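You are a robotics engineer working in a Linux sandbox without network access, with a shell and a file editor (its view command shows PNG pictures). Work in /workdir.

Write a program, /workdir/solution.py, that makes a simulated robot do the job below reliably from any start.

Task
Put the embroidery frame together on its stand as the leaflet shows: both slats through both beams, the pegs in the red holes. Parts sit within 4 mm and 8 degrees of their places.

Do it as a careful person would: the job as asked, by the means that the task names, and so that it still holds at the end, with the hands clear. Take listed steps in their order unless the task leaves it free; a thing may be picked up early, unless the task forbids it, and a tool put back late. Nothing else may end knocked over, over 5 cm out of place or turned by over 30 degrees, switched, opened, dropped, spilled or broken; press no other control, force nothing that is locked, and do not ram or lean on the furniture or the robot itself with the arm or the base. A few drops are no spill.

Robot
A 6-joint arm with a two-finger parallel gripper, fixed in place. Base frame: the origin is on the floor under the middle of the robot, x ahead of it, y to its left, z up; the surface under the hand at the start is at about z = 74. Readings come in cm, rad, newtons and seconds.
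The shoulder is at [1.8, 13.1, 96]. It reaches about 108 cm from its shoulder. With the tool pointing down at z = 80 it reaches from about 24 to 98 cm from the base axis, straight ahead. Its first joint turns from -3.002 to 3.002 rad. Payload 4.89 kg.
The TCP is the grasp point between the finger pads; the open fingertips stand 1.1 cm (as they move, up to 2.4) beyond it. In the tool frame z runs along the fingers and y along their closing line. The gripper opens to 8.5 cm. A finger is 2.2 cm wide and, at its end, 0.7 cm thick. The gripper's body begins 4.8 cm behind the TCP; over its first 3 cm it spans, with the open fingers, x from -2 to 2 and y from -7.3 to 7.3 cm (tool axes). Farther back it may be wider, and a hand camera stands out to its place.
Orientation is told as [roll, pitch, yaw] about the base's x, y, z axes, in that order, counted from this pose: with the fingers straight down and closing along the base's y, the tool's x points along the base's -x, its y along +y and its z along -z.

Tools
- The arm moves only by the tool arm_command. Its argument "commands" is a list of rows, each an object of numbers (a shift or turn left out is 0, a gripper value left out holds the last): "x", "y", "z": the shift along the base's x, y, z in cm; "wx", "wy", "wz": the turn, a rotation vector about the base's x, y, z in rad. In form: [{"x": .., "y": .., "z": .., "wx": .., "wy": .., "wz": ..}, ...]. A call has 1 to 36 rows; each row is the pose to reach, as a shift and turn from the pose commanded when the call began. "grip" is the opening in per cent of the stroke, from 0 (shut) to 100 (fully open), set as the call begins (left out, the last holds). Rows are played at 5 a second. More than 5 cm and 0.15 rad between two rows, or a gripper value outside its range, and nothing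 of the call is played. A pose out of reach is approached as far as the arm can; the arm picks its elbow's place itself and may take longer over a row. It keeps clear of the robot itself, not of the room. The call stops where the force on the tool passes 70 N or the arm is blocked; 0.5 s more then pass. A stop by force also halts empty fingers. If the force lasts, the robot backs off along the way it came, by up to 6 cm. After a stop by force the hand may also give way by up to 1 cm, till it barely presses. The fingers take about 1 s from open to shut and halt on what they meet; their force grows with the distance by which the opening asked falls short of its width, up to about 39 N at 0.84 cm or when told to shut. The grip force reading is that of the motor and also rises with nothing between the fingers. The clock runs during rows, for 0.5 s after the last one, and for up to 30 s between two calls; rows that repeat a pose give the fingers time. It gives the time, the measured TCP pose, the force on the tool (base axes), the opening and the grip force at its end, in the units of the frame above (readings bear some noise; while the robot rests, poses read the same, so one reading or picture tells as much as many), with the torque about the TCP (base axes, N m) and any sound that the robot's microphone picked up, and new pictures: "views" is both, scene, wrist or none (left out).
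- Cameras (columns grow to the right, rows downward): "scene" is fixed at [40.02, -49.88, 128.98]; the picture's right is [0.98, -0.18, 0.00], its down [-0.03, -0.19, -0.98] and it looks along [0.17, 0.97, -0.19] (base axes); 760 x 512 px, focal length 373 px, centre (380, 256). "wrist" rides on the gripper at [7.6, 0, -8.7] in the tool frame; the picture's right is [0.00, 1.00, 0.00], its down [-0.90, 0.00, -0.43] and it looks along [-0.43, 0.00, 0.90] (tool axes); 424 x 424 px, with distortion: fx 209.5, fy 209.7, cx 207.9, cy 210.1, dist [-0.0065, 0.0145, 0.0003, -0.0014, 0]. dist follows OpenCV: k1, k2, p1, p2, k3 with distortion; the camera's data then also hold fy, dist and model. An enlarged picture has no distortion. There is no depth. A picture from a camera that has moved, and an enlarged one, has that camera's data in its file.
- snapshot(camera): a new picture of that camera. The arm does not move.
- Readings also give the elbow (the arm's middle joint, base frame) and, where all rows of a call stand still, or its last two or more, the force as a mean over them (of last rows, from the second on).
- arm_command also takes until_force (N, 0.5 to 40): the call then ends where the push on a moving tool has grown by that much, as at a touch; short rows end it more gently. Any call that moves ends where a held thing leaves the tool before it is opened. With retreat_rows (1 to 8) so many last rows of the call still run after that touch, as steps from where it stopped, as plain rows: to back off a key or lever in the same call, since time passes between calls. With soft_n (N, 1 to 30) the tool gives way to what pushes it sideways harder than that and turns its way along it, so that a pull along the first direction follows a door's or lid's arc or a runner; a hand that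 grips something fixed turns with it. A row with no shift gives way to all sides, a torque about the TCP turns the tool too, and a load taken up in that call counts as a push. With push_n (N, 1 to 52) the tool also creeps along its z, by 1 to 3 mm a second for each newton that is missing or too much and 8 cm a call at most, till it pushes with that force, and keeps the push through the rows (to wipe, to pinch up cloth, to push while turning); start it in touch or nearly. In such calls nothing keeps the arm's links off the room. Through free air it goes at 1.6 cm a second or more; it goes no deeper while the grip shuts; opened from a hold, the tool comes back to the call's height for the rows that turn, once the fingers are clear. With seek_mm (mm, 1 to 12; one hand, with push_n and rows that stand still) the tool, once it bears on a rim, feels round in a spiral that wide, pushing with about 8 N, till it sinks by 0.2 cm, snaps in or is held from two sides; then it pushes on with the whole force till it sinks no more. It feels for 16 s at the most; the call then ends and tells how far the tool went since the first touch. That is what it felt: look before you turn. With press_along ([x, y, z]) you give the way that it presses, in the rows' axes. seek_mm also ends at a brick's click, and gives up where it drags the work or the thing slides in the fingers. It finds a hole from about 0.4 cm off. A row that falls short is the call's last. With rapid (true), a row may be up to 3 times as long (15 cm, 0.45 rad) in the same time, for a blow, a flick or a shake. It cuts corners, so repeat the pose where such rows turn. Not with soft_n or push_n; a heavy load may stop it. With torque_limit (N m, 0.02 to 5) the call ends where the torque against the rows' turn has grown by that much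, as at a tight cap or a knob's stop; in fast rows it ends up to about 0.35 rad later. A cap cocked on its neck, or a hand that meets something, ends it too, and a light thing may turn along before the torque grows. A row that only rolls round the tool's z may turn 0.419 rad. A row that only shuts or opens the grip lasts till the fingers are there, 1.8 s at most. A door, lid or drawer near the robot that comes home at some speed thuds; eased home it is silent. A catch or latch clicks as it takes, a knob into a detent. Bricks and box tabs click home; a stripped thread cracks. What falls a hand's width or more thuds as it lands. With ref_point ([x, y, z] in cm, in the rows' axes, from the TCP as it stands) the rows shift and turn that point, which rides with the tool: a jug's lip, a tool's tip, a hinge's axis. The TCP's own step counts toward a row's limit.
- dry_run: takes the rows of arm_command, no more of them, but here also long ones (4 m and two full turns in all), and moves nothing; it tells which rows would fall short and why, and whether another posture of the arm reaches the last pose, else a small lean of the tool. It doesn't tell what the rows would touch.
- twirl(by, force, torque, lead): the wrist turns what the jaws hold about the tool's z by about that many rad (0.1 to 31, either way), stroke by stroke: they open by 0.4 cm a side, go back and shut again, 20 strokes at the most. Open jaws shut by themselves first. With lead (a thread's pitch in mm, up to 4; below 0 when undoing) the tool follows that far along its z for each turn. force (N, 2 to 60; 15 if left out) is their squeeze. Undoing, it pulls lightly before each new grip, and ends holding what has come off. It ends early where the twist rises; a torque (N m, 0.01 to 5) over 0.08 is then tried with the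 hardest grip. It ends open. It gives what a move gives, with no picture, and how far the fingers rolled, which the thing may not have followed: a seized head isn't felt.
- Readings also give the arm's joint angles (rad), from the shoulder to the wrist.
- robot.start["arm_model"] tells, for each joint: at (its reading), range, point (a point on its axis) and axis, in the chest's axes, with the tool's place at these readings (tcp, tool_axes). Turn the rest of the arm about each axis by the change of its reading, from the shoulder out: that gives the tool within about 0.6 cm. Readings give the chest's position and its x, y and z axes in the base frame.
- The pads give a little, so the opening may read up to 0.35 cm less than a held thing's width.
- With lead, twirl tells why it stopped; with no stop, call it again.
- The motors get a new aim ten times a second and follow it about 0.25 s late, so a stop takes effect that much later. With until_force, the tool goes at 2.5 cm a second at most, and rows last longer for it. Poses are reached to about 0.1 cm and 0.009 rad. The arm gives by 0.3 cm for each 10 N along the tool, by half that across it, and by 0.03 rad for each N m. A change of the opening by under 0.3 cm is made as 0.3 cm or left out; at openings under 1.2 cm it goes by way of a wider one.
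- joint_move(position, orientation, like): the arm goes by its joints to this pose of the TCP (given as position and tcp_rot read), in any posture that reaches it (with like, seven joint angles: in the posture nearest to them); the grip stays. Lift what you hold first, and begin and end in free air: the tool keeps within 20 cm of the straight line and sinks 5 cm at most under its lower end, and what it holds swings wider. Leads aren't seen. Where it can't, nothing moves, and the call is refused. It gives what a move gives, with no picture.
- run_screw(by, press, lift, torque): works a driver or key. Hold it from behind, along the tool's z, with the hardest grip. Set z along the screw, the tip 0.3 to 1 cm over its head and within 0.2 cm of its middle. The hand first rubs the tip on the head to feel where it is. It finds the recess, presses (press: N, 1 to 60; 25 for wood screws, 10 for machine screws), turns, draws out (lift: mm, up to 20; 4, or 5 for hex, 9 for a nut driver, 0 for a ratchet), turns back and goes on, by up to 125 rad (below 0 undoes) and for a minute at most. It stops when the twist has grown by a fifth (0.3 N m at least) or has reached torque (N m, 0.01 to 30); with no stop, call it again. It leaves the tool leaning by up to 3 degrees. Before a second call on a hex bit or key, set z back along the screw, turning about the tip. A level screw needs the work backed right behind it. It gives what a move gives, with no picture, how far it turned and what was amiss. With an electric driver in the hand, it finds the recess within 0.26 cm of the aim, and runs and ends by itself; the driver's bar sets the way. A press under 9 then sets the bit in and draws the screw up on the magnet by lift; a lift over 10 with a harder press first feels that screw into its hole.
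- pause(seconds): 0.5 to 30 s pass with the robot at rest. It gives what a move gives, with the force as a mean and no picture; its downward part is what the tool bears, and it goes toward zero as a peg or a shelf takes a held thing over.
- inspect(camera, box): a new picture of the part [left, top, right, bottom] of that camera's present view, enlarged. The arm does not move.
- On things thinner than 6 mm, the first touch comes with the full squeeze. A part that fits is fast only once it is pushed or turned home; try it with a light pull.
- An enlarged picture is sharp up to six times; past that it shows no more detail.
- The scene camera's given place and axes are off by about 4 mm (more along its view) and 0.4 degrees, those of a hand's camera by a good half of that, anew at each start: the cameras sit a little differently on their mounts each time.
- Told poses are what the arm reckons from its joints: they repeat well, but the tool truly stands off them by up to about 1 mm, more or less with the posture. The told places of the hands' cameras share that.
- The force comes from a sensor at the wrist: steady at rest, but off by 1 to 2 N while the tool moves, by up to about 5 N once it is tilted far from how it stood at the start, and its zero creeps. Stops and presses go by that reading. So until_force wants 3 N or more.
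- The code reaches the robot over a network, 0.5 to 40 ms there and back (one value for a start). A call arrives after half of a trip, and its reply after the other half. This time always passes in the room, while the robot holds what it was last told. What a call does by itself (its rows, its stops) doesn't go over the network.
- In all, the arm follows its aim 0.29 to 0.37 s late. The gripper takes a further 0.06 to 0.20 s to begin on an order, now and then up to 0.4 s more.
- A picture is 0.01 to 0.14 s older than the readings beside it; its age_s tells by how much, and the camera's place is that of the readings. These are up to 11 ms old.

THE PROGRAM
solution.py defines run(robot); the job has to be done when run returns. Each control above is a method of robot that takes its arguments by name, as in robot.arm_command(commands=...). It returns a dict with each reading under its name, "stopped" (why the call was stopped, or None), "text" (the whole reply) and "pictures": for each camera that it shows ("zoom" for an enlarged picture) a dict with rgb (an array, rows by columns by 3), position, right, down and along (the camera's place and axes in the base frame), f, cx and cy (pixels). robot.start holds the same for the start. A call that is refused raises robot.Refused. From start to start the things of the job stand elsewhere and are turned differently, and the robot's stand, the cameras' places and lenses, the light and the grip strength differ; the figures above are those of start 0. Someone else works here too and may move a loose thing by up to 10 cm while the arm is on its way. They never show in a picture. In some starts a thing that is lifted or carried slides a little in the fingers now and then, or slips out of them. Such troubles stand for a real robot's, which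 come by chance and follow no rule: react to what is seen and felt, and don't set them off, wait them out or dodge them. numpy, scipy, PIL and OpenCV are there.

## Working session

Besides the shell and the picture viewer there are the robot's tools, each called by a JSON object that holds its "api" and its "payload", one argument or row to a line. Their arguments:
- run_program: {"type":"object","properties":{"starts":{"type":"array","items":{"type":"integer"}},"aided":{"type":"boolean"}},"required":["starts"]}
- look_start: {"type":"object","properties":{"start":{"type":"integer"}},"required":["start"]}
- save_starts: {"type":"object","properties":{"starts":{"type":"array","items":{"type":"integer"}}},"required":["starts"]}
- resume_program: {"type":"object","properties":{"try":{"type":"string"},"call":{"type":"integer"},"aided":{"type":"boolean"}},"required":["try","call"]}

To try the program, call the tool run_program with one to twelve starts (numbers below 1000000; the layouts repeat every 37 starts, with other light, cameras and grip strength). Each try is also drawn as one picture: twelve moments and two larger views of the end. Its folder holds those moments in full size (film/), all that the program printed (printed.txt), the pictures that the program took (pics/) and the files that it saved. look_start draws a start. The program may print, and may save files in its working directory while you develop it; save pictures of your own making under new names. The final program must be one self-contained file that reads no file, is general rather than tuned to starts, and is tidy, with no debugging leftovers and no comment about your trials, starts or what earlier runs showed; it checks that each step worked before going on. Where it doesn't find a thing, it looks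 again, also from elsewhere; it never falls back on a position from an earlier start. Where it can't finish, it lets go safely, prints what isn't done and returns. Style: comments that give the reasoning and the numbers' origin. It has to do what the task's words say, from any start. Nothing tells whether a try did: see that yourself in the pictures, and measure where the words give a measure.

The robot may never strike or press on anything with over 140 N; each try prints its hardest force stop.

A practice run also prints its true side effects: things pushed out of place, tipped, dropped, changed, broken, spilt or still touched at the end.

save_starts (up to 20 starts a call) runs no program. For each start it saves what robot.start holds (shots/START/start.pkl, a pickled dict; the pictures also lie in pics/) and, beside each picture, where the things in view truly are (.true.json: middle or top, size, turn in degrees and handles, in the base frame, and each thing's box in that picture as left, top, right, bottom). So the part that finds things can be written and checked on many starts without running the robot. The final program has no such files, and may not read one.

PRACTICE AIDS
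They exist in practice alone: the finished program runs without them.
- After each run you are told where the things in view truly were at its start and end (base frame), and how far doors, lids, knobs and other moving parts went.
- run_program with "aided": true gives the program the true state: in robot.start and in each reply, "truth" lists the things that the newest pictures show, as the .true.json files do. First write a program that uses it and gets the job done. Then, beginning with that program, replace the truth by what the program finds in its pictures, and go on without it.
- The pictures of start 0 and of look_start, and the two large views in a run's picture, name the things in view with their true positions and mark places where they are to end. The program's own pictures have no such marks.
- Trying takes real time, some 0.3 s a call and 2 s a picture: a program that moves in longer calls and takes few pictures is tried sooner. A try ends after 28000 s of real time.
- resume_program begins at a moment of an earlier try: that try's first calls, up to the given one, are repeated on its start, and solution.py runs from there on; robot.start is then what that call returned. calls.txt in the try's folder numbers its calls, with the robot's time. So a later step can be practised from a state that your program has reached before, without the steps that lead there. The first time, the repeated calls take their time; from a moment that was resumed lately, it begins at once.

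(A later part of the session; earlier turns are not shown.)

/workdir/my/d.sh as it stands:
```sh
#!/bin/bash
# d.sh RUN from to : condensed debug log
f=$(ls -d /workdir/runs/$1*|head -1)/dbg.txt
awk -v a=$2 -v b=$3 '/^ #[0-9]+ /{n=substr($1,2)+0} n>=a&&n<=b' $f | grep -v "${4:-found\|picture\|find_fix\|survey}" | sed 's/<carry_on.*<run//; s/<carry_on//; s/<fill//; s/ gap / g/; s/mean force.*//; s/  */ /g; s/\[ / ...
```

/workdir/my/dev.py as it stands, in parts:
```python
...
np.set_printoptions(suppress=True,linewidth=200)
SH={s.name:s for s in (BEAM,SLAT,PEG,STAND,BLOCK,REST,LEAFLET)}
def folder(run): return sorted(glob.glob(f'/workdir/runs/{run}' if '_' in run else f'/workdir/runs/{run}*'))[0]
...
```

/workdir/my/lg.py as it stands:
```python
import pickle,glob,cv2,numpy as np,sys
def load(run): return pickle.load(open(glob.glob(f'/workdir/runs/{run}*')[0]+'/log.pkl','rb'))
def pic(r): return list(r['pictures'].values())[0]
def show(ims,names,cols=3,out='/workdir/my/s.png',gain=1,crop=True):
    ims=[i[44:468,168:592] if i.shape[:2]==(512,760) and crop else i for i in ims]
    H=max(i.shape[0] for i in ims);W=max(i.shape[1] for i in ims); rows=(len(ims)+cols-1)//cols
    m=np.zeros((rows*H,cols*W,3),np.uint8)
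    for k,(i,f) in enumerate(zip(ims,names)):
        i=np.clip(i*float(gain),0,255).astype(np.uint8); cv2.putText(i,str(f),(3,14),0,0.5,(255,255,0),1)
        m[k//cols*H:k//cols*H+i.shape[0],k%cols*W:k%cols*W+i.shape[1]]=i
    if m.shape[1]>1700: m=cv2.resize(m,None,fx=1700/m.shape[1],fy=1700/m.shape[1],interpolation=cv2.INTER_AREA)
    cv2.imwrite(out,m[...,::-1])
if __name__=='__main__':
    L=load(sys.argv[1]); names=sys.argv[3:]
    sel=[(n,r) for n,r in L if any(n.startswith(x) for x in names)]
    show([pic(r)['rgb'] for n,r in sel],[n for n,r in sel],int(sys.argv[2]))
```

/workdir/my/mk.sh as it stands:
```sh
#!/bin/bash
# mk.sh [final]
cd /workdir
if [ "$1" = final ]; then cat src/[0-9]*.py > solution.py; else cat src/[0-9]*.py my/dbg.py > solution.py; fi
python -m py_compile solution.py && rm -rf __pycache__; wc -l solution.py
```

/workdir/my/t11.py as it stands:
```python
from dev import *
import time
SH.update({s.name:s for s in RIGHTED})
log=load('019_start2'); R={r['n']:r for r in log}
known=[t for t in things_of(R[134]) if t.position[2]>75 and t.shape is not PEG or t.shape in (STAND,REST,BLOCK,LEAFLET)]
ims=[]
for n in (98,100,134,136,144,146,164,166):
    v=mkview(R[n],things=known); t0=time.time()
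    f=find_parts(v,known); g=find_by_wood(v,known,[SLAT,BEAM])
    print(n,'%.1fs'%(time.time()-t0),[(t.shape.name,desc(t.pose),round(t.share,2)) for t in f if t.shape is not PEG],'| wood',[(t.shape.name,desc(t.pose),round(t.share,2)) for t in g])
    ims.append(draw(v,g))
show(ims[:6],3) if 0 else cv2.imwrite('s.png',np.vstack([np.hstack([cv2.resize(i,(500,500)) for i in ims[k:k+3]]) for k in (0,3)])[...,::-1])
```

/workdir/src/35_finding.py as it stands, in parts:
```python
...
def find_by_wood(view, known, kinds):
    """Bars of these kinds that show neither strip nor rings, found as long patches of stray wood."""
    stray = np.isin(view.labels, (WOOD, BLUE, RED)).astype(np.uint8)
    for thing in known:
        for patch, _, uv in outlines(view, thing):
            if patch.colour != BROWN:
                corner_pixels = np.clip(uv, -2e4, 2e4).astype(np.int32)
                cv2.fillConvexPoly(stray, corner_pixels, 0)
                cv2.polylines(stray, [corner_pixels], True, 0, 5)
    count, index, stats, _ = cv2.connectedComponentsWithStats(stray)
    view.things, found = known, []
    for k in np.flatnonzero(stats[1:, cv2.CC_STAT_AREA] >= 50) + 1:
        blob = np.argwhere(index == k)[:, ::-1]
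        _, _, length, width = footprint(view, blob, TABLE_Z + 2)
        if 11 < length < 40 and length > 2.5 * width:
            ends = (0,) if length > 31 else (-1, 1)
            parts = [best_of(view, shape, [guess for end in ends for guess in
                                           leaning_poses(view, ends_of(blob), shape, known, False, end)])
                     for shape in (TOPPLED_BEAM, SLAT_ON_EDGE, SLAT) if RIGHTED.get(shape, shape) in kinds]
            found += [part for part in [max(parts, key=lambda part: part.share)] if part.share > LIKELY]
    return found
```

View /workdir/my/s.png

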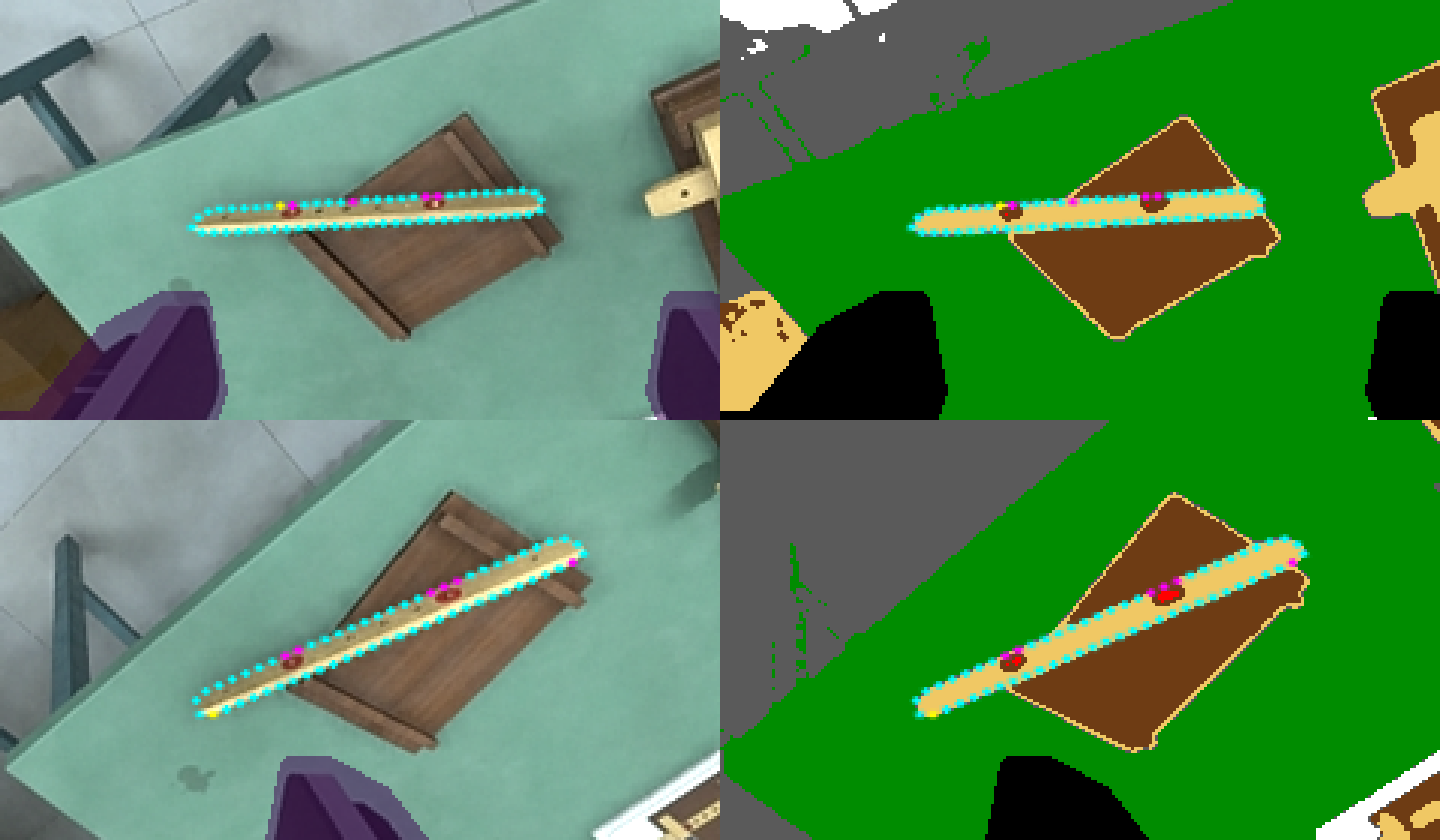

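```bash
cd /workdir; python - <<'EOF'
def sub(path, old, new, count=1):
    s = open(path).read()
    assert s.count(old) >= 1, (path, old[:60])
    open(path, 'w').write(s.replace(old, new, count))
sub('src/35_finding.py','''    count, index, stats, _ = cv2.connectedComponentsWithStats(stray)
''','''    # Where brown borders on green, a thin line of mixed pixels has the hue of wood.
    count, index, stats, _ = cv2.connectedComponentsWithStats(cv2.morphologyEx(stray, cv2.MORPH_OPEN, np.ones((3, 3))))
''')
EOF
cd my; python t11.py; cd ..; my/mk.sh
```

```text
98 0.2s [('slat', '[79.42 32.93 76.3 ] y-29.57 t[-0. -0.]', np.float64(0.77))] | wood []
100 0.3s [('slat', '[77.85 24.25 74.4 ] y-63.11 t[-0.  0.]', np.float64(0.49)), ('slat', '[79.71 33.21 76.3 ] y-29.53 t[-0.  0.]', np.float64(0.77))] | wood []
134 0.1s [] | wood [('slat on edge', '[76.18 23.29 76.39] y-59.61 t[-5.27 -2.37]', np.float64(0.68))]
136 0.1s [] | wood [('slat on edge', '[76.23 23.38 76.38] y120.24 t[ 4.63 -0.03]', np.float64(0.74))]
144 0.2s [] | wood [('slat on edge', '[76.04 23.2  76.47] y-59.49 t[-5.01 -1.67]', np.float64(0.69))]
146 0.1s [] | wood [('slat on edge', '[76.2  23.32 76.62] y-60.15 t[-3.9  -1.45]', np.float64(0.75))]
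164 0.2s [] | wood [('slat on edge', '[76.11 23.26 76.44] y-59.30 t[-5.61 -2.01]', np.float64(0.57))]
166 0.1s [] | wood [('slat on edge', '[76.27 23.35 76.53] y-60.10 t[-3.86 -2.03]', np.float64(0.6))]
1862 solution.py
```

{"api": "run_program", "payload": {
  "starts": [2,7,12,4,5,9,10,11,14,15,17,18]
}}

```text
start 2: the program ran to its end; ended at 412 s after 199 calls; force stops 0; side effects: none; picture: runs/020_start2/film.png
truly, at the start (base frame, cm): frame stand middle [58.0, 59.1, 76.6], turned -39.0 degrees; frame beam middle [44.6, 69.5, 75.6], turned -45.0 degrees; frame beam middle [37.7, 69.3, 75.6], turned -46.0 degrees; frame slat middle [75.6, 26.2, 76.3], turned -29.0 degrees; frame slat middle [79.5, 33.2, 76.3], turned -29.0 degrees; frame peg middle [25.6, 66.6, 74.7], turned 100.0 degrees; frame peg middle [29.4, 92.4, 74.7], turned -174.0 degrees; frame peg middle [23.4, 85.5, 74.7], turned 20.0 degrees; frame peg middle [32.8, 72.5, 74.7], turned 41.0 degrees
truly, at the end (base frame, cm): frame stand middle [58.0, 59.1, 76.6], turned -39.0 degrees; frame beam middle [15.2, 84.7, 75.5], turned 26.0 degrees; frame beam middle [64.7, 53.8, 79.6], turned 141.0 degrees; frame slat middle [75.6, 26.2, 76.3], turned -29.0 degrees; frame slat middle [79.5, 33.2, 76.3], turned -29.0 degrees; frame peg middle [25.6, 66.6, 74.7], turned 100.0 degrees; frame peg middle [29.4, 92.4, 74.7], turned -174.0 degrees; frame peg middle [23.4, 85.5, 74.7], turned 20.0 degrees; frame peg middle [32.8, 72.5, 74.7], turned 41.0 degrees; peg block middle [31.5, 83.9, 75.0], turned -45.0 degrees
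#56 Looking again, for the beam slipped out of the fingers.
#82 Looking again, for the toppled beam is not where it was.
#104 Looking again, for the toppled beam is not where it was.
#128 Looking again, for the toppled beam is not where it was.
#173 Looking again, for the toppled beam is not where it was.
#197 Looking again, for the toppled beam is not where it was.
#199 Not done; still to be fitted: beam, slat, slat, peg, peg, peg, peg.

start 7: the program ran to its end; ended at 795 s after 338 calls; force stops 0; side effects: none; picture: runs/020_start7/film.png
truly, at the start (base frame, cm): frame stand middle [67.6, 51.9, 76.6], turned -42.0 degrees; frame beam middle [50.6, 63.4, 75.6], turned -45.0 degrees; frame beam middle [54.0, 78.0, 75.6], turned -41.0 degrees; frame slat middle [91.2, 34.3, 76.3], turned -70.0 degrees; frame slat middle [98.7, 37.1, 76.3], turned -70.0 degrees; frame peg middle [37.4, 61.7, 74.7], turned -127.0 degrees; frame peg middle [26.3, 68.5, 74.7], turned -122.0 degrees; frame peg middle [62.4, 72.9, 74.7], turned -172.0 degrees; frame peg middle [50.5, 56.7, 74.7], turned 149.0 degrees
truly, at the end (base frame, cm): frame stand middle [67.7, 51.9, 76.6], turned -42.0 degrees; frame beam middle [74.1, 46.3, 79.6], turned 138.0 degrees; frame beam middle [61.3, 57.5, 79.6], turned -42.0 degrees; frame slat middle [62.4, 46.0, 79.5], turned 139.0 degrees; frame slat middle [73.1, 57.8, 79.5], turned -41.0 degrees; frame peg middle [67.1, 41.9, 80.6], turned 33.0 degrees; frame peg middle [68.4, 61.8, 80.6], turned -156.0 degrees; frame peg middle [77.8, 53.8, 80.6], turned 61.0 degrees; frame peg middle [57.8, 50.0, 80.6], turned -133.0 degrees; slat rest middle [95.0, 35.7, 74.9], turned -70.0 degrees; frame leaflet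 middle [90.4, 73.3, 87.3], turned -46.0 degrees
#132 Looking again, for the peg slipped out of the fingers.
#155 Looking again, for the slat slipped out of the fingers.
#338 The frame is put together.

start 12: the program ran to its end; ended at 644 s after 249 calls; force stops 0; side effects: none; picture: runs/020_start12/film.png
truly, at the start (base frame, cm): frame stand middle [64.3, 50.3, 76.6], turned -44.0 degrees; frame beam middle [54.6, 68.6, 75.6], turned -48.0 degrees; frame beam middle [31.0, 84.7, 75.6], turned -45.0 degrees; frame slat middle [82.7, 17.8, 76.3], turned -33.0 degrees; frame slat middle [87.0, 24.5, 76.3], turned -33.0 degrees; frame peg middle [49.4, 56.3, 74.7], turned -56.0 degrees; frame peg middle [42.5, 66.5, 74.7], turned -136.0 degrees; frame peg middle [55.9, 80.9, 74.7], turned 121.0 degrees; frame peg middle [40.7, 54.1, 74.7], turned -30.0 degrees; peg block middle [38.6, 76.8, 75.0], turned -45.0 degrees
truly, at the end (base frame, cm): frame stand middle [64.3, 50.3, 76.6], turned -44.0 degrees; frame beam middle [58.2, 56.2, 79.6], turned -44.0 degrees; frame beam middle [70.5, 44.5, 79.6], turned -44.0 degrees; frame slat middle [58.9, 44.6, 79.5], turned 137.0 degrees; frame slat middle [70.0, 56.1, 79.5], turned -44.0 degrees; frame peg middle [65.5, 60.4, 80.6], turned -163.0 degrees; frame peg middle [54.4, 48.9, 80.6], turned -134.0 degrees; frame peg middle [74.4, 51.9, 80.6], turned 53.0 degrees; frame peg middle [63.4, 40.3, 80.6], turned 47.0 degrees; peg block middle [38.6, 76.8, 75.0], turned -45.0 degrees
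#249 The frame is put together.

start 4: the program ran to its end; ended at 737 s after 283 calls; force stops 0; side effects: none; picture: runs/020_start4/film.png
truly, at the start (base frame, cm): frame stand middle [59.1, 44.9, 76.6], turned 143.0 degrees; frame beam middle [48.7, 78.1, 75.6], turned 46.0 degrees; frame beam middle [38.8, 64.7, 75.6], turned -46.0 degrees; frame slat middle [82.7, 20.6, 76.3], turned -52.0 degrees; frame slat middle [88.9, 25.5, 76.3], turned -52.0 degrees; frame peg middle [23.5, 75.2, 74.7], turned 123.0 degrees; frame peg middle [18.2, 62.4, 74.7], turned 140.0 degrees; frame peg middle [42.4, 55.3, 74.7], turned 4.0 degrees; frame peg middle [37.2, 69.2, 74.7], turned -34.0 degrees
truly, at the end (base frame, cm): frame stand middle [59.1, 44.9, 76.6], turned 143.0 degrees; frame beam middle [52.4, 50.0, 79.6], turned -37.0 degrees; frame beam middle [66.0, 39.9, 79.6], turned 143.0 degrees; frame slat middle [54.3, 38.6, 79.5], turned 144.0 degrees; frame slat middle [64.1, 51.4, 79.5], turned -37.0 degrees; frame peg middle [69.1, 47.7, 80.6], turned 60.0 degrees; frame peg middle [59.3, 34.9, 80.6], turned 54.0 degrees; frame peg middle [49.4, 42.3, 80.6], turned -115.0 degrees; frame peg middle [59.1, 55.1, 80.6], turned -86.0 degrees; frame leaflet middle [76.5, 74.4, 87.3], turned -38.0 degrees; slat rest middle [85.8, 23.0, 74.9], turned -52.0 degrees
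#236 Looking again, for the peg slipped out of the fingers.
#283 The frame is put together.

start 5: the program ran to its end; ended at 692 s after 290 calls; force stops 0; side effects: none; picture: runs/020_start5/film.png
truly, at the start (base frame, cm): frame stand middle [58.2, 55.0, 76.6], turned -41.0 degrees; frame beam middle [43.2, 66.5, 75.6], turned -46.0 degrees; frame beam middle [40.4, 71.3, 75.6], turned -43.0 degrees; frame slat middle [77.0, 21.9, 76.3], turned -42.0 degrees; frame slat middle [82.3, 27.8, 76.3], turned -42.0 degrees; frame peg middle [47.8, 90.0, 74.7], turned -55.0 degrees; frame peg middle [21.7, 79.3, 74.7], turned 136.0 degrees; frame peg middle [57.0, 77.1, 74.7], turned -70.0 degrees; frame peg middle [35.5, 76.2, 74.7], turned 17.0 degrees
truly, at the end (base frame, cm): frame stand middle [58.2, 55.0, 76.6], turned -41.0 degrees; frame beam middle [64.6, 49.5, 79.6], turned 139.0 degrees; frame beam middle [51.8, 60.5, 79.6], turned -41.0 degrees; frame slat middle [63.4, 61.1, 79.5], turned -41.0 degrees; frame slat middle [52.9, 48.9, 79.5], turned 139.0 degrees; frame peg middle [48.2, 53.0, 80.6], turned -130.0 degrees; frame peg middle [68.1, 57.0, 80.6], turned -142.0 degrees; frame peg middle [58.8, 65.1, 80.6], turned -137.0 degrees; frame peg middle [57.5, 44.9, 80.6], turned 53.0 degrees; frame leaflet middle [89.8, 78.3, 87.3], turned -39.0 degrees; slat rest middle [79.6, 24.8, 74.9], turned -42.0 degrees
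#32 Looking again, for the beam slipped out of the fingers.
#54 Looking again, for the fingers met something above the beam.
#252 Looking again, for the peg slipped out of the fingers.
#290 The frame is put together.

start 9: the program ran to its end; ended at 655 s after 259 calls; force stops 0; side effects: none; picture: runs/020_start9/film.png
truly, at the start (base frame, cm): frame stand middle [57.2, 51.4, 76.6], turned 148.0 degrees; frame beam middle [37.8, 60.4, 75.6], turned -51.0 degrees; frame beam middle [37.5, 69.4, 75.6], turned -45.0 degrees; frame slat middle [70.4, 20.7, 76.3], turned -66.0 degrees; frame slat middle [77.7, 23.9, 76.3], turned -66.0 degrees; frame peg middle [40.7, 80.4, 74.7], turned -13.0 degrees; frame peg middle [39.4, 88.6, 74.7], turned -9.0 degrees; frame peg middle [52.9, 78.3, 74.7], turned 85.0 degrees; frame peg middle [27.2, 57.0, 74.7], turned -149.0 degrees
truly, at the end (base frame, cm): frame stand middle [57.2, 51.4, 76.6], turned 148.0 degrees; frame beam middle [64.4, 46.9, 79.6], turned 147.0 degrees; frame beam middle [50.1, 56.0, 79.6], turned 148.0 degrees; frame slat middle [52.9, 44.8, 79.5], turned -33.0 degrees; frame slat middle [61.6, 58.3, 79.5], turned -33.0 degrees; frame peg middle [66.8, 55.0, 80.6], turned 31.0 degrees; frame peg middle [47.7, 48.1, 80.6], turned -108.0 degrees; frame peg middle [56.4, 61.6, 80.6], turned 111.0 degrees; frame peg middle [58.1, 41.4, 80.6], turned 45.0 degrees; frame leaflet middle [70.9, 82.2, 87.3], turned -45.0 degrees; slat rest middle [74.1, 22.3, 74.9], turned -66.0 degrees
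#173 Looking again, for the peg is not where it was.
#259 The frame is put together.

start 10: the program ran to its end; ended at 615 s after 260 calls; force stops 0; side effects: none; picture: runs/020_start10/film.png
truly, at the start (base frame, cm): frame stand middle [62.4, 43.0, 76.6], turned -58.0 degrees; frame beam middle [47.1, 52.8, 75.6], turned -45.0 degrees; frame beam middle [43.4, 64.8, 75.6], turned 135.0 degrees; frame slat middle [85.7, 19.8, 76.3], turned -55.0 degrees; frame slat middle [92.3, 24.3, 76.3], turned -55.0 degrees; frame peg middle [22.0, 66.7, 74.7], turned 46.0 degrees; frame peg middle [29.7, 74.7, 74.7], turned 159.0 degrees; frame peg middle [32.7, 42.2, 74.7], turned -159.0 degrees; frame peg middle [47.3, 60.4, 74.7], turned 167.0 degrees
truly, at the end (base frame, cm): frame stand middle [62.3, 43.0, 76.6], turned -58.0 degrees; frame beam middle [57.8, 50.1, 79.6], turned -58.0 degrees; frame beam middle [66.8, 35.8, 79.6], turned 122.0 degrees; frame slat middle [55.5, 38.7, 79.5], turned -58.0 degrees; frame slat middle [69.1, 47.3, 79.5], turned 122.0 degrees; frame peg middle [58.8, 33.5, 80.6], turned 31.0 degrees; frame peg middle [65.8, 52.5, 80.6], turned -147.0 degrees; frame peg middle [52.2, 44.0, 80.6], turned -166.0 degrees; frame peg middle [72.3, 42.0, 80.6], turned 42.0 degrees; frame leaflet middle [89.7, 64.4, 87.3], turned -49.0 degrees; slat rest middle [89.0, 22.1, 74.9], turned -55.0 degrees
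#221 Looking again, for the peg slipped out of the fingers.
#260 The frame is put together.

start 11: the program ran to its end; ended at 608 s after 242 calls; force stops 0; side effects: none; picture: runs/020_start11/film.png
truly, at the start (base frame, cm): frame stand middle [48.2, 42.9, 76.6], turned -38.0 degrees; frame beam middle [36.5, 55.6, 75.6], turned -41.0 degrees; frame beam middle [28.6, 59.0, 75.6], turned 132.0 degrees; frame slat middle [64.1, 10.0, 76.3], turned -53.0 degrees; frame slat middle [70.4, 14.9, 76.3], turned -53.0 degrees; frame peg middle [15.8, 59.0, 74.7], turned -7.0 degrees; frame peg middle [20.3, 80.5, 74.7], turned 16.0 degrees; frame peg middle [8.7, 64.2, 74.7], turned -40.0 degrees; frame peg middle [42.4, 69.7, 74.7], turned 101.0 degrees; peg block middle [24.4, 69.7, 75.0], turned -45.0 degrees
truly, at the end (base frame, cm): frame stand middle [48.2, 42.9, 76.6], turned -38.0 degrees; frame beam middle [41.5, 48.0, 79.6], turned -38.0 degrees; frame beam middle [55.0, 37.8, 79.6], turned 142.0 degrees; frame slat middle [43.3, 36.5, 79.5], turned 143.0 degrees; frame slat middle [53.0, 49.3, 79.5], turned -37.0 degrees; frame peg middle [48.1, 53.0, 80.6], turned -99.0 degrees; frame peg middle [38.4, 40.3, 80.6], turned -141.0 degrees; frame peg middle [48.3, 32.8, 80.6], turned 54.0 degrees; frame peg middle [57.9, 45.6, 80.6], turned 74.0 degrees; frame leaflet middle [76.8, 66.5, 87.3], turned -32.0 degrees; slat rest middle [67.2, 12.4, 74.9], turned -53.0 degrees
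#242 The frame is put together.

start 14: the program ran to its end; ended at 634 s after 239 calls; force stops 0; side effects: none; picture: runs/020_start14/film.png
truly, at the start (base frame, cm): frame stand middle [59.8, 36.2, 76.6], turned -47.0 degrees; frame beam middle [45.0, 47.1, 75.6], turned 127.0 degrees; frame beam middle [42.0, 64.2, 75.6], turned 134.0 degrees; frame slat middle [74.4, 6.5, 76.3], turned -48.0 degrees; frame slat middle [80.3, 11.8, 76.3], turned -48.0 degrees; frame peg middle [20.8, 55.6, 74.7], turned -146.0 degrees; frame peg middle [42.3, 82.9, 74.7], turned -174.0 degrees; frame peg middle [56.0, 63.8, 74.7], turned 150.0 degrees; frame peg middle [28.5, 54.2, 74.7], turned -114.0 degrees; slat rest middle [77.4, 9.2, 74.9], turned -48.0 degrees
truly, at the end (base frame, cm): frame stand middle [59.9, 36.3, 76.6], turned -47.0 degrees; frame beam middle [65.8, 30.1, 79.6], turned -47.0 degrees; frame beam middle [54.1, 42.4, 79.6], turned -47.0 degrees; frame slat middle [54.1, 30.7, 79.5], turned 134.0 degrees; frame slat middle [65.7, 41.9, 79.5], turned -46.0 degrees; frame peg middle [58.4, 26.2, 80.6], turned 42.0 degrees; frame peg middle [61.4, 46.3, 80.6], turned -116.0 degrees; frame peg middle [70.0, 37.4, 80.6], turned 70.0 degrees; frame peg middle [49.8, 35.2, 80.6], turned -135.0 degrees; frame leaflet middle [92.1, 52.5, 87.3], turned -60.0 degrees; slat rest middle [77.4, 9.2, 74.9], turned -48.0 degrees
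#239 The frame is put together.

start 15: the program crashed; ended at 476 s after 222 calls; force stops 0; side effects: none; picture: runs/020_start15/film.png
truly, at the start (base frame, cm): frame stand middle [48.6, 48.1, 76.6], turned -53.0 degrees; frame beam middle [34.2, 59.2, 75.6], turned -50.0 degrees; frame beam middle [29.9, 71.2, 75.6], turned 132.0 degrees; frame slat middle [76.0, 26.8, 76.3], turned -25.0 degrees; frame slat middle [79.5, 34.0, 76.3], turned -25.0 degrees; frame peg middle [13.0, 70.7, 74.7], turned -166.0 degrees; frame peg middle [56.8, 74.5, 74.7], turned 23.0 degrees; frame peg middle [24.0, 92.1, 74.7], turned -84.0 degrees; frame peg middle [18.6, 75.8, 74.7], turned 49.0 degrees; slat rest middle [77.8, 30.4, 74.9], turned -25.0 degrees
truly, at the end (base frame, cm): frame stand middle [56.5, 51.7, 76.6], turned -51.0 degrees; frame beam middle [61.8, 45.1, 79.6], turned -51.0 degrees; frame beam middle [51.1, 58.3, 79.6], turned -51.0 degrees; frame slat middle [50.3, 46.5, 79.5], turned 129.0 degrees; frame slat middle [62.8, 56.6, 79.5], turned -51.0 degrees; frame peg middle [13.0, 70.7, 74.7], turned -166.0 degrees; frame peg middle [56.8, 74.5, 74.7], turned 23.0 degrees; frame peg middle [24.0, 92.1, 74.7], turned -84.0 degrees; frame peg middle [18.8, 76.0, 74.7], turned 49.0 degrees; frame leaflet middle [78.4, 72.9, 87.3], turned -45.0 degrees; peg block middle [27.5, 78.0, 75.0], turned -45.0 degrees
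#58 Looking again, for the beam does not go into its cradle.
#166 Looking again, for the slat slipped out of the fingers.
Traceback (most recent call last):
  File "solution.py", line 1861, in run
    try: _run(_Robot(robot))
         ~~~~^^^^^^^^^^^^^^^
  File "solution.py", line 1782, in run
    job.carry_on()
    ~~~~~~~~~~~~^^
  File "solution.py", line 1773, in carry_on
    self.advance(place)
    ~~~~~~~~~~~~^^^^^^^
  File "solution.py", line 1761, in advance
    self.check_frame()
    ~~~~~~~~~~~~~~~~^^
  File "solution.py", line 1527, in check_frame
    bench.loose += [part] * (part.share > LIKELY)
                   ~~~~~~~^~~~~~~~~~~~~~~~~~~~~~~
TypeError: can't multiply sequence by non-int of type 'numpy.bool'

start 17: the program ran to its end; ended at 590 s after 232 calls; force stops 0; side effects: none; picture: runs/020_start17/film.png
truly, at the start (base frame, cm): frame stand middle [53.7, 37.5, 76.6], turned -44.0 degrees; frame beam middle [37.8, 48.6, 75.6], turned -30.0 degrees; frame beam middle [67.5, 52.2, 75.6], turned -139.0 degrees; frame slat middle [86.9, 20.2, 76.3], turned -37.0 degrees; frame slat middle [91.8, 26.6, 76.3], turned -37.0 degrees; frame peg middle [39.9, 68.7, 74.7], turned -32.0 degrees; frame peg middle [21.3, 53.7, 74.7], turned -145.0 degrees; frame peg middle [44.1, 66.5, 74.7], turned 131.0 degrees; frame peg middle [34.0, 58.3, 74.7], turned -152.0 degrees
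truly, at the end (base frame, cm): frame stand middle [53.7, 37.5, 76.6], turned -44.0 degrees; frame beam middle [47.6, 43.3, 79.6], turned 135.0 degrees; frame beam middle [59.9, 31.6, 79.6], turned -44.0 degrees; frame slat middle [48.1, 31.7, 79.5], turned 136.0 degrees; frame slat middle [59.3, 43.2, 79.5], turned -44.0 degrees; frame peg middle [54.8, 47.4, 80.6], turned 61.0 degrees; frame peg middle [52.6, 27.4, 80.6], turned 46.0 degrees; frame peg middle [63.8, 38.9, 80.6], turned 73.0 degrees; frame peg middle [43.7, 36.0, 80.6], turned -148.0 degrees; frame leaflet middle [78.1, 67.5, 87.3], turned -44.0 degrees; slat rest middle [89.4, 23.4, 74.9], turned -37.0 degrees
#232 The frame is put together.

start 18: the program ran to its end; ended at 617 s after 247 calls; force stops 0; side effects: none; picture: runs/020_start18/film.png
truly, at the start (base frame, cm): frame stand middle [56.2, 47.6, 76.6], turned -43.0 degrees; frame beam middle [44.7, 64.1, 75.6], turned -44.0 degrees; frame beam middle [32.2, 66.2, 75.6], turned -43.0 degrees; frame slat middle [76.7, 20.1, 76.3], turned -23.0 degrees; frame slat middle [79.8, 27.5, 76.3], turned -23.0 degrees; frame peg middle [16.7, 62.0, 74.7], turned 65.0 degrees; frame peg middle [14.1, 76.8, 74.7], turned 65.0 degrees; frame peg middle [48.2, 77.0, 74.7], turned 13.0 degrees; frame peg middle [29.8, 90.9, 74.7], turned 120.0 degrees
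truly, at the end (base frame, cm): frame stand middle [56.2, 47.6, 76.6], turned -43.0 degrees; frame beam middle [62.4, 41.8, 79.6], turned 137.0 degrees; frame beam middle [50.0, 53.3, 79.6], turned -43.0 degrees; frame slat middle [61.7, 53.4, 79.5], turned -43.0 degrees; frame slat middle [50.7, 41.8, 79.5], turned 137.0 degrees; frame peg middle [55.2, 37.6, 80.6], turned 46.0 degrees; frame peg middle [46.2, 46.0, 80.6], turned -137.0 degrees; frame peg middle [57.2, 57.6, 80.6], turned -115.0 degrees; frame peg middle [66.2, 49.2, 80.6], turned -116.0 degrees; frame leaflet middle [72.0, 73.7, 87.3], turned -46.0 degrees; slat rest middle [78.3, 23.8, 74.9], turned -23.0 degrees
#137 Looking again, for the peg slipped out of the fingers.
#247 The frame is put together.
```

```bash
cd /workdir; my/d.sh 020_start2 50 84 "picture\|find_fix" 220
```

```text
 found beam [44.66 69.43 75.55] y44.82 t[0. 0] q1.00; peg [24.85 66.53 74.7 ] y-170.52 t[0 0] q1.00; peg [32.4 73.01 74.7 ] y130.76 t[0 0] q0.92 | loose psspppb
 fit look_closely beam q1.00 [44.66 69.43 75.55] y44.82 t[0. 0] moved [0. 0 0.] [0. 0 0]
== take beam at [44.66 69.43 75.55] y-135.18 t[0 0] cost 0.0 along 0.0 fingers [0. 0 -1.] g4.6 goal [51.52 64.51 79.55] y-129.65 t[0 0]
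 #51 t125 travel<take<advance r6 [44.66, 69.44, 85.55] g8.51 F[-0.2, -0.7, 0.0] 
 fit measure beam q0.97 [44.67 69.43 75.55] y-135.21 t[0. 0] moved [-0.01 0.01 0 ] [0. 0 -0.03]
 #53 t129 take<advance r17 [44.69, 69.46, 77.63] g4.65 F[0.3, -0.4, 0.6] 
 fit measure beam q0.95 [44.71 69.44 75.55] y-135.23 t[0. 0] moved [-0.03 0.02 0 ] [0. 0 -0.02]
 #55 t131 close_on<take<advance r2 [44.69, 69.45, 77.66] g3.00 F[0.1, -0.3, 0.6] 
 in hand off [-0.01 0.02 0.02] [0. 0.23 0.08]
 #56 t135 rise<travel<lay_beam r23 [44.67, 69.45, 87.09] g0.00 F[-0.2, 0.4, -0.4] row 20: the held thing left the tool; the commanded pose is now the measured one
>>>> Looking again, for the beam slipped out of the fingers.
 #57 t139 travel<survey r18 [-11.31, 63.67, 110.96] g8.51 F[-0.2, -0.1, 0.2] 
 #59 t142 travel<survey r7 [10.3, 65.86, 110.98] g8.51 F[-1.0, -0.3, 0.3] 
 #61 t144 travel<survey r7 [31.38, 60.86, 111.01] g8.51 F[-1.1, 0.3, 0.5] 
 #63 t146 travel<survey r7 [49.71, 49.4, 110.98] g8.51 F[-0.5, -0.3, 0.3] 
 #65 t148 travel<survey r7 [63.43, 32.54, 110.98] g8.51 F[-0.8, 0.6, 1.0] 
 #67 t150 travel<survey r7 [70.83, 12.23, 111.0] g8.51 F[-0.5, 0.5, 0.5] 
 found peg [24.77 66.12 74.7 ] y-169.17 t[0. 0] q0.85; peg [23.27 85.88 74.7 ] y108.89 t[0 0] q0.61; peg [29.57 91.34 74.7 ] y-87.50 t[0. 0] q0.84 | loose sspppp
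 found peg [24.94 66.25 74.7 ] y-169.36 t[0. 0] q0.82; peg [32.53 72.81 74.7 ] y127.84 t[0 0] q0.65; peg [23.38 85.98 74.7 ] y113.13 t[0 0] q0.77; peg [29.74 91.39 74.7 ] y-86.45 t[0. 0] q0.90 | loose sspppp
 found peg [24.92 66.36 74.7 ] y-169.89 t[0. 0] q0.84; peg [32.5 72.89 74.7 ] y128.73 t[0 0] q0.89; peg [23.04 86.67 74.7 ] y110.11 t[0 0] q0.67; peg [29.47 94.33 74.7 ] y94.97 t[0 0] q0.78 | loose sspppp
 found slat [75.3 26.01 76.3 ] y-29.34 t[0 0] q0.85; slat [79.24 32.97 76.3 ] y-29.44 t[0 0] q0.87; peg [24.94 66.54 74.7 ] y-170.10 t[0 0] q0.71; peg [32.44 73.07 74.7 ] y130.31 t[0 0] q0.75; peg [23.29 86.34 74.7 ] y11
 found slat [75.45 26.05 76.3 ] y-29.45 t[0 0] q0.89; slat [79.39 33.03 76.3 ] y-29.50 t[0 0] q0.86 | loose ppppss
 found slat [75.65 26.17 76.3 ] y-29.47 t[0. 0] q0.83; slat [79.62 33.26 76.3 ] y-30.05 t[0 0] q0.88 | loose ppppss
 #69 t158 travel<look<check_frame r15 [56.75, 57.6, 102.95] g8.51 F[-1.2, 0.2, 0.9] 
 fit check_frame stand q0.86 [57.99 59.08 74. ] y50.28 t[0. 0] moved [0.04 0.09 0 ] [0. 0 0.1]
 #71 t162 travel<look<check_frame r15 [63.98, 55.73, 102.13] g8.51 F[-1.6, 0.1, 0.5] 
 fit check_frame stand q0.89 [58.02 59.09 74. ] y50.32 t[0. 0] moved [0.03 -0.02 0 ] [0. 0 0.04]
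 fit review beam q0.93 [64.69 53.71 79.54] y50.25 t[-0.04 -0.25] moved [0.12 -0.12 -0.01] [-0.25 0.04 -0.07]
 fit review beam q0.94 [64.69 53.71 79.55] y50.25 t[0. 0] moved [0.12 -0.11 0 ] [0 0 -0.07]
 fit review beam q0.02 [51.73 64.57 79.48] y53.13 t[-0.69 -0.21] moved [0.2 -0.1 -0.07] [-0.23 0.68 2.81]
 #73 t166 travel<look<scan r17 [42.1, 70.64, 94.97] g8.51 F[-1.1, 0.5, 1.2] 
 found peg [24.88 66.54 74.7 ] y-170.54 t[0 0] q0.96; peg [32.43 73.01 74.7 ] y130.74 t[0 0] q0.95 | loose ppppsst
 #75 t168 travel<look<look_closely r6 [47.17, 65.22, 93.36] g8.51 F[-0.1, 1.3, 1.1] 
 #77 t171 travel<look<look_closely r11 [35.32, 72.54, 93.54] g8.51 F[-1.9, -1.1, 0.3] 
 fit look_closely toppled beam q0.74 [42.63 71.55 75.63] y43.96 t[-0.15 -2.66] moved [0.35 0.07 -0.23] [-3.84 -1.3 0.47]
== take toppled beam at [42.63 71.55 75.63] y43.96 t[-0.15 -2.66] cost 0.0 along 0.0 fingers [0. 0 -1.] g4.6 goal [13.75 83.64 76.8 ] y-64.26 t[0. 57.3]
 #79 t174 travel<take<fetch r7 [42.6, 71.65, 85.8] g8.51 F[-1.0, -0.1, 0.6] 
 fit measure toppled beam q0.56 [42.67 71.67 75.63] y44.02 t[-0.15 -2.66] moved [0.11 0.06 0 ] [0. 0 0.06]
 #81 t178 take<fetch<advance r16 [42.56, 71.74, 78.33] g4.65 F[-0.6, -0.4, 0.5] 
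 fit measure toppled beam q0.40 [42.72 71.63 75.63] y43.67 t[-0.13 -2.66] moved [0. -0.06 0 ] [0 0 -0.36]
>>>> Looking again, for the toppled beam is not where it was.
 #83 t179 let_go r2 [42.56, 71.73, 78.34] g4.65 F[-0.4, -0.3, 0.5] 
 #84 t182 rise<let_go r16 [42.57, 71.72, 85.77] g4.65 F[-0.4, -0.3, -0.1] 
```

```bash
cd /workdir; my/d.sh 020_start15 26 60 "" 170 | head -60;  my/d.sh 020_start15 205 222 "" 200
```

```text
 fit look_closely beam q0.96 [34.2 59.12 75.55] y40.35 t[0 0] moved [0 0 0.] [0 0 0]
== take beam at [34.2 59.12 75.55] y-139.65 t[0. 0] cost 0.0 along 0.0 fingers [0. 0 -1.] g4.6 goal [53.73 41.35 79.55] y-142.59 t[0. 0]
 #27 t63 travel<take<advance r9 [34.23, 59.12, 85.61] g8.53 F[0.0, 0.0, 0.1] 
 fit measure beam q0.97 [34.22 59.18 75.55] y-139.76 t[0. 0] moved [-0.05 -0.03 0 ] [0. 0 -0.1]
 #29 t68 take<advance r17 [34.25, 59.15, 77.68] g4.65 F[0.6, 0.4, 0.7] 
 fit measure beam q0.95 [34.2 59.21 75.55] y-139.78 t[0. 0] moved [-0.01 -0.03 0 ] [0. 0 -0.02]
 #31 t69 close_on<take<advance r2 [34.25, 59.15, 77.68] g3.00 F[0.5, 0.3, 0.6] 
 in hand off [0 -0.08 0 ] [0 0.11 -0.17]
 #32 t74 rise<travel<lay_beam r23 [34.28, 59.15, 88.21] g3.00 F[-0.3, -0.5, -1.3] 
 #33 t77 travel<lay_beam<advance r8 [53.78, 41.23, 88.2] g3.00 F[0.5, 0.3, -1.1] 
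 #34 t79 bring<lay_beam<advance r7 [53.8, 41.27, 85.16] g3.00 F[0.5, 0.4, -1.0] 
 fit measure beam q0.98 [53.77 41.3 83.08] y-142.57 t[0.11 0.57] moved [0. 0.03 0.05] [0.34 -0.05 0.02]
 #36 t80 bring<lay_beam<advance r4 [53.92, 41.38, 83.89] g3.00 F[0.2, 0.0, -1.1] 
 #37 t83 bring<lay_beam<advance r10 [53.87, 41.37, 83.14] g3.00 F[0.4, 0.6, -0.1] row 10: TOUCH
 #38 t84 lay_beam<advance r4 [53.88, 41.38, 84.69] g3.00 F[0.5, -0.5, -1.5] 
 #39 t86 bring<lay_beam<advance r3 [53.81, 41.37, 85.18] g3.00 F[0.2, 0.4, -1.2] 
 fit measure beam q0.98 [53.78 41.41 83.11] y-142.56 t[0.25 0.4 ] moved [0. 0.01 0 ] [0.35 -0.2 0 ]
 #41 t87 bring<lay_beam<advance r4 [53.97, 41.31, 83.94] g3.00 F[0.5, 0.1, -1.1] 
 #42 t90 bring<lay_beam<advance r10 [54.01, 41.31, 83.18] g3.00 F[0.1, 0.3, -1.2] row 9: TOUCH
 #43 t91 lay_beam<advance r4 [53.98, 41.32, 84.71] g3.00 F[0.5, 0.7, -0.9] 
 #44 t92 bring<lay_beam<advance r3 [53.73, 41.22, 85.11] g3.00 F[0.6, 0.5, -1.3] 
 fit measure beam q0.98 [53.69 41.27 83.04] y-142.56 t[0.18 0.25] moved [0 0.01 0 ] [0.24 -0.04 0 ]
 #46 t94 bring<lay_beam<advance r4 [53.72, 41.42, 83.89] g3.00 F[0.5, -0.3, -1.5] 
 #47 t96 bring<lay_beam<advance r10 [53.73, 41.45, 83.18] g3.00 F[0.5, 0.2, -0.6] row 9: TOUCH
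 #48 t98 lay_beam<advance r4 [53.76, 41.42, 84.73] g3.00 F[0.2, -0.2, -1.6] 
 #49 t99 bring<lay_beam<advance r3 [53.77, 41.27, 85.13] g3.00 F[0.6, 0.5, -1.9] 
 fit measure beam q0.95 [53.74 41.32 83.06] y-142.56 t[0.04 0.47] moved [0. 0.01 0 ] [0.22 -0.03 0 ]
 #51 t100 bring<lay_beam<advance r4 [54.11, 41.13, 83.9] g3.00 F[-0.4, 0.0, -1.5] 
 #52 t103 bring<lay_beam<advance r10 [54.12, 41.14, 83.17] g3.00 F[1.3, 0.1, -1.2] row 9: TOUCH
 #53 t104 lay_beam<advance r4 [54.12, 41.13, 84.66] g3.00 F[-0.3, 0.2, -1.2] 
 #54 t106 bring<lay_beam<advance r3 [53.77, 41.31, 85.13] g3.00 F[1.3, -0.3, -1.3] 
 fit measure beam q0.95 [53.74 41.37 83.06] y-142.56 t[-0.14 0.25] moved [0. 0 0.] [0.18 -0.05 0 ]
 #56 t107 bring<lay_beam<advance r4 [53.73, 41.65, 83.9] g3.00 F[0.5, 0.1, -1.5] 
 #57 t110 bring<lay_beam<advance r10 [53.72, 41.59, 83.15] g3.00 F[-0.1, 0.4, -0.5] row 10: TOUCH
 #58 t111 lay_beam<advance r4 [53.72, 41.63, 84.61] g3.00 F[0.3, -0.7, -1.0] 
>>>> Looking again, for the beam does not go into its cradle.
 #59 t114 rise<let_go r10 [53.7, 41.64, 88.78] g3.00 F[-0.1, 0.8, -1.0] 
 #60 t119 travel<lay_by<let_go r23 [63.73, 16.58, 88.09] g3.00 F[0.7, 0.4, -1.3] 
 #205 t438 bring<enter_slot<thread_slat r2 [86.69, 26.72, 81.38] g2.60 F[0.7, -0.5, 0.1] 
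 #206 t441 bring<enter_slot<thread_slat r12 [85.13, 28.68, 81.32] g2.60 F[0.4, 0.8, -0.4] 
 fit measure slat q1.00 [77.45 38.4 79.47] y128.69 t[1.16 0.14] moved [0 0 -0.01] [0.01 0.03 -0.02]
 #208 t448 bring<enter_slot<thread_slat r30 [76.02, 39.92, 81.62] g2.60 F[0.7, -0.7, 1.8] 
 #209 t449 bring<enter_slot<thread_slat r2 [76.02, 39.92, 81.61] g2.60 F[0.1, -0.1, 1.4] 
 #210 t452 bring<enter_slot<thread_slat r12 [74.48, 41.8, 81.61] g2.60 F[1.9, 0.2, 1.9] 
 fit measure slat q0.99 [66.9 51.54 79.58] y128.26 t[0.31 0.06] moved [0 -0.02 0.06] [0.15 -0.3 -0.14]
 #212 t456 bring<thread_slat<advance r14 [70.52, 46.85, 81.64] g2.60 F[0.1, -0.5, 0.0] 
 fit measure slat q0.99 [62.9 56.56 79.63] y128.48 t[0.38 0.46] moved [0 0 0.06] [0.4 -0.24 -0.01]
 #214 t457 bring<thread_slat<advance r2 [70.52, 46.85, 81.64] g2.60 F[-0.1, -0.1, 0.1] 
 #215 t458 release<advance r2 [70.52, 46.85, 81.64] g3.60 F[0.3, -0.3, 0.2] 
 #216 t461 rise<travel<look r9 [70.52, 46.88, 85.6] g3.60 F[0.5, 0.1, -0.1] 
 #217 t465 travel<look<check_frame r18 [55.27, 50.2, 102.95] g8.53 F[0.6, 0.2, -0.6] 
 fit check_frame stand q0.82 [56.53 51.61 74. ] y39.02 t[0 0] moved [-0.02 0.07 0 ] [0 0 0.37]
 #219 t469 travel<look<check_frame r15 [65.32, 50.04, 101.43] g8.53 F[0.2, 0.2, -0.9] 
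 fit check_frame stand q0.81 [56.54 51.65 74. ] y39.10 t[0 0] moved [0.03 0.03 0 ] [0 0 0.08]
 fit review beam q0.97 [61.77 45.03 79.58] y39.08 t[0.12 -0.32] moved [-0.11 0.02 0.03] [-0.32 -0.13 -0.02]
 fit review beam q0.97 [61.77 45.04 79.55] y39.09 t[0 0] moved [-0.11 0.02 0 ] [0 0 -0.01]
 fit review beam q0.95 [51.17 58.25 79.48] y39.29 t[0.12 -0.94] moved [0 0.06 -0.07] [-0.94 -0.12 0.18]
 fit review beam q0.93 [51.17 58.24 79.55] y39.33 t[0 0] moved [-0.01 0.04 0 ] [0 0 0.22]
 fit review slat q0.96 [50.34 46.48 79.44] y128.75 t[-0.11 -1.06] moved [-0.12 -0.09 -0.11] [-1.06 0.11 0 ]
 fit review slat q0.97 [50.35 46.48 79.55] y128.78 t[0. 0] moved [-0.13 -0.1 0 ] [0 0 0.04]
 fit review slat q0.96 [62.84 56.53 79.44] y128.63 t[-0.07 0.11] moved [-0.24 0.07 -0.11] [0.11 0.07 -0.12]
 #221 t476 travel<look<check_frame r30 [49.03, 54.26, 101.72] g8.53 F[0.6, 0.3, 0.2] 
 fit check_frame stand q0.83 [56.53 51.62 74. ] y39.06 t[0 0] moved [-0.02 -0.02 0 ] [0 0 -0.04]
 fit review beam q0.95 [61.76 45.03 79.57] y39.08 t[0.03 -0.16] moved [-0.09 0.04 0.02] [-0.16 -0.03 0.02]
 fit review beam q0.94 [61.76 45.03 79.55] y39.08 t[0 0] moved [-0.09 0.04 0 ] [0 0 0.02]
 fit review beam q0.93 [51.18 58.24 79.54] y39.32 t[-0.03 -0.08] moved [0.02 0.06 -0.01] [-0.08 0.02 0.26]
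 fit review beam q0.92 [51.18 58.24 79.55] y39.30 t[0 0] moved [0.02 0.06 0 ] [0 0 0.24]
 fit review slat q0.97 [50.34 46.48 79.45] y128.72 t[-0.09 -1.92] moved [-0.12 -0.09 -0.1 ] [-1.92 0.09 0.02]
 fit review slat q0.96 [50.34 46.49 79.55] y128.74 t[0. 0] moved [-0.11 -0.1 0 ] [0 0 0.04]
 fit review slat q0.97 [62.84 56.52 79.44] y128.60 t[0.03 0.05] moved [-0.24 0.07 -0.11] [0.05 -0.03 -0.1 ]
```

```bash
cd /workdir; sed -i 's/^SH={s.name:s for s in (BEAM,SLAT,PEG,STAND,BLOCK,REST,LEAFLET)}/SH={s.name:s for s in (BEAM,SLAT,PEG,STAND,BLOCK,REST,LEAFLET,*RIGHTED)}/' my/dev.py; cat my/v.py; cd my; python v.py 020_start2 3 74 76 78 80 82 64
```

```text
# v.py RUN cols [lab] calls...   show logged pictures with the fitted things
from dev import *
L=load(sys.argv[1]); args=sys.argv[3:]; lab='lab' in args; raw='raw' in args; args=[a for a in args if a not in('lab','raw')]
def want(r):
    for a in args:
        if a[0].isdigit():
            lo,hi=(a.split('-')*2)[:2] if '-' not in a else a.split('-')
            if int(lo)<=r['n']<=int(hi): return True
        elif a in r['where']: return True
    return not args
ims=[];names=[]
for r in L:
    if not want(r): continue
    th=things_of(r); fitted=[]
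    for n,b,p,q,w in r['fits']:
        if w.startswith('best_of') or n not in SH: continue
        t=next((t for t in th if t.shape.name==n and np.allclose(t.pose,b,atol=1e-6)),None) or next((t for t in th if t.shape.name==n and distance(t.pose,p)<1.5),None)
        if t is None: t=Thing(SH[n],p); th.append(t)
        t.pose=p
        if t not in fitted: fitted.append(t)
    v=mkview(r,things=th); ims.append(np.clip(v.rgb*1.3,0,255).astype(np.uint8) if raw else draw(v,fitted)); names.append('%d %s'%(r['n'],r['where']))
    if lab: ims.append(draw(v,[],lab=True)); names.append('')
show(ims,names,int(sys.argv[2]))
```

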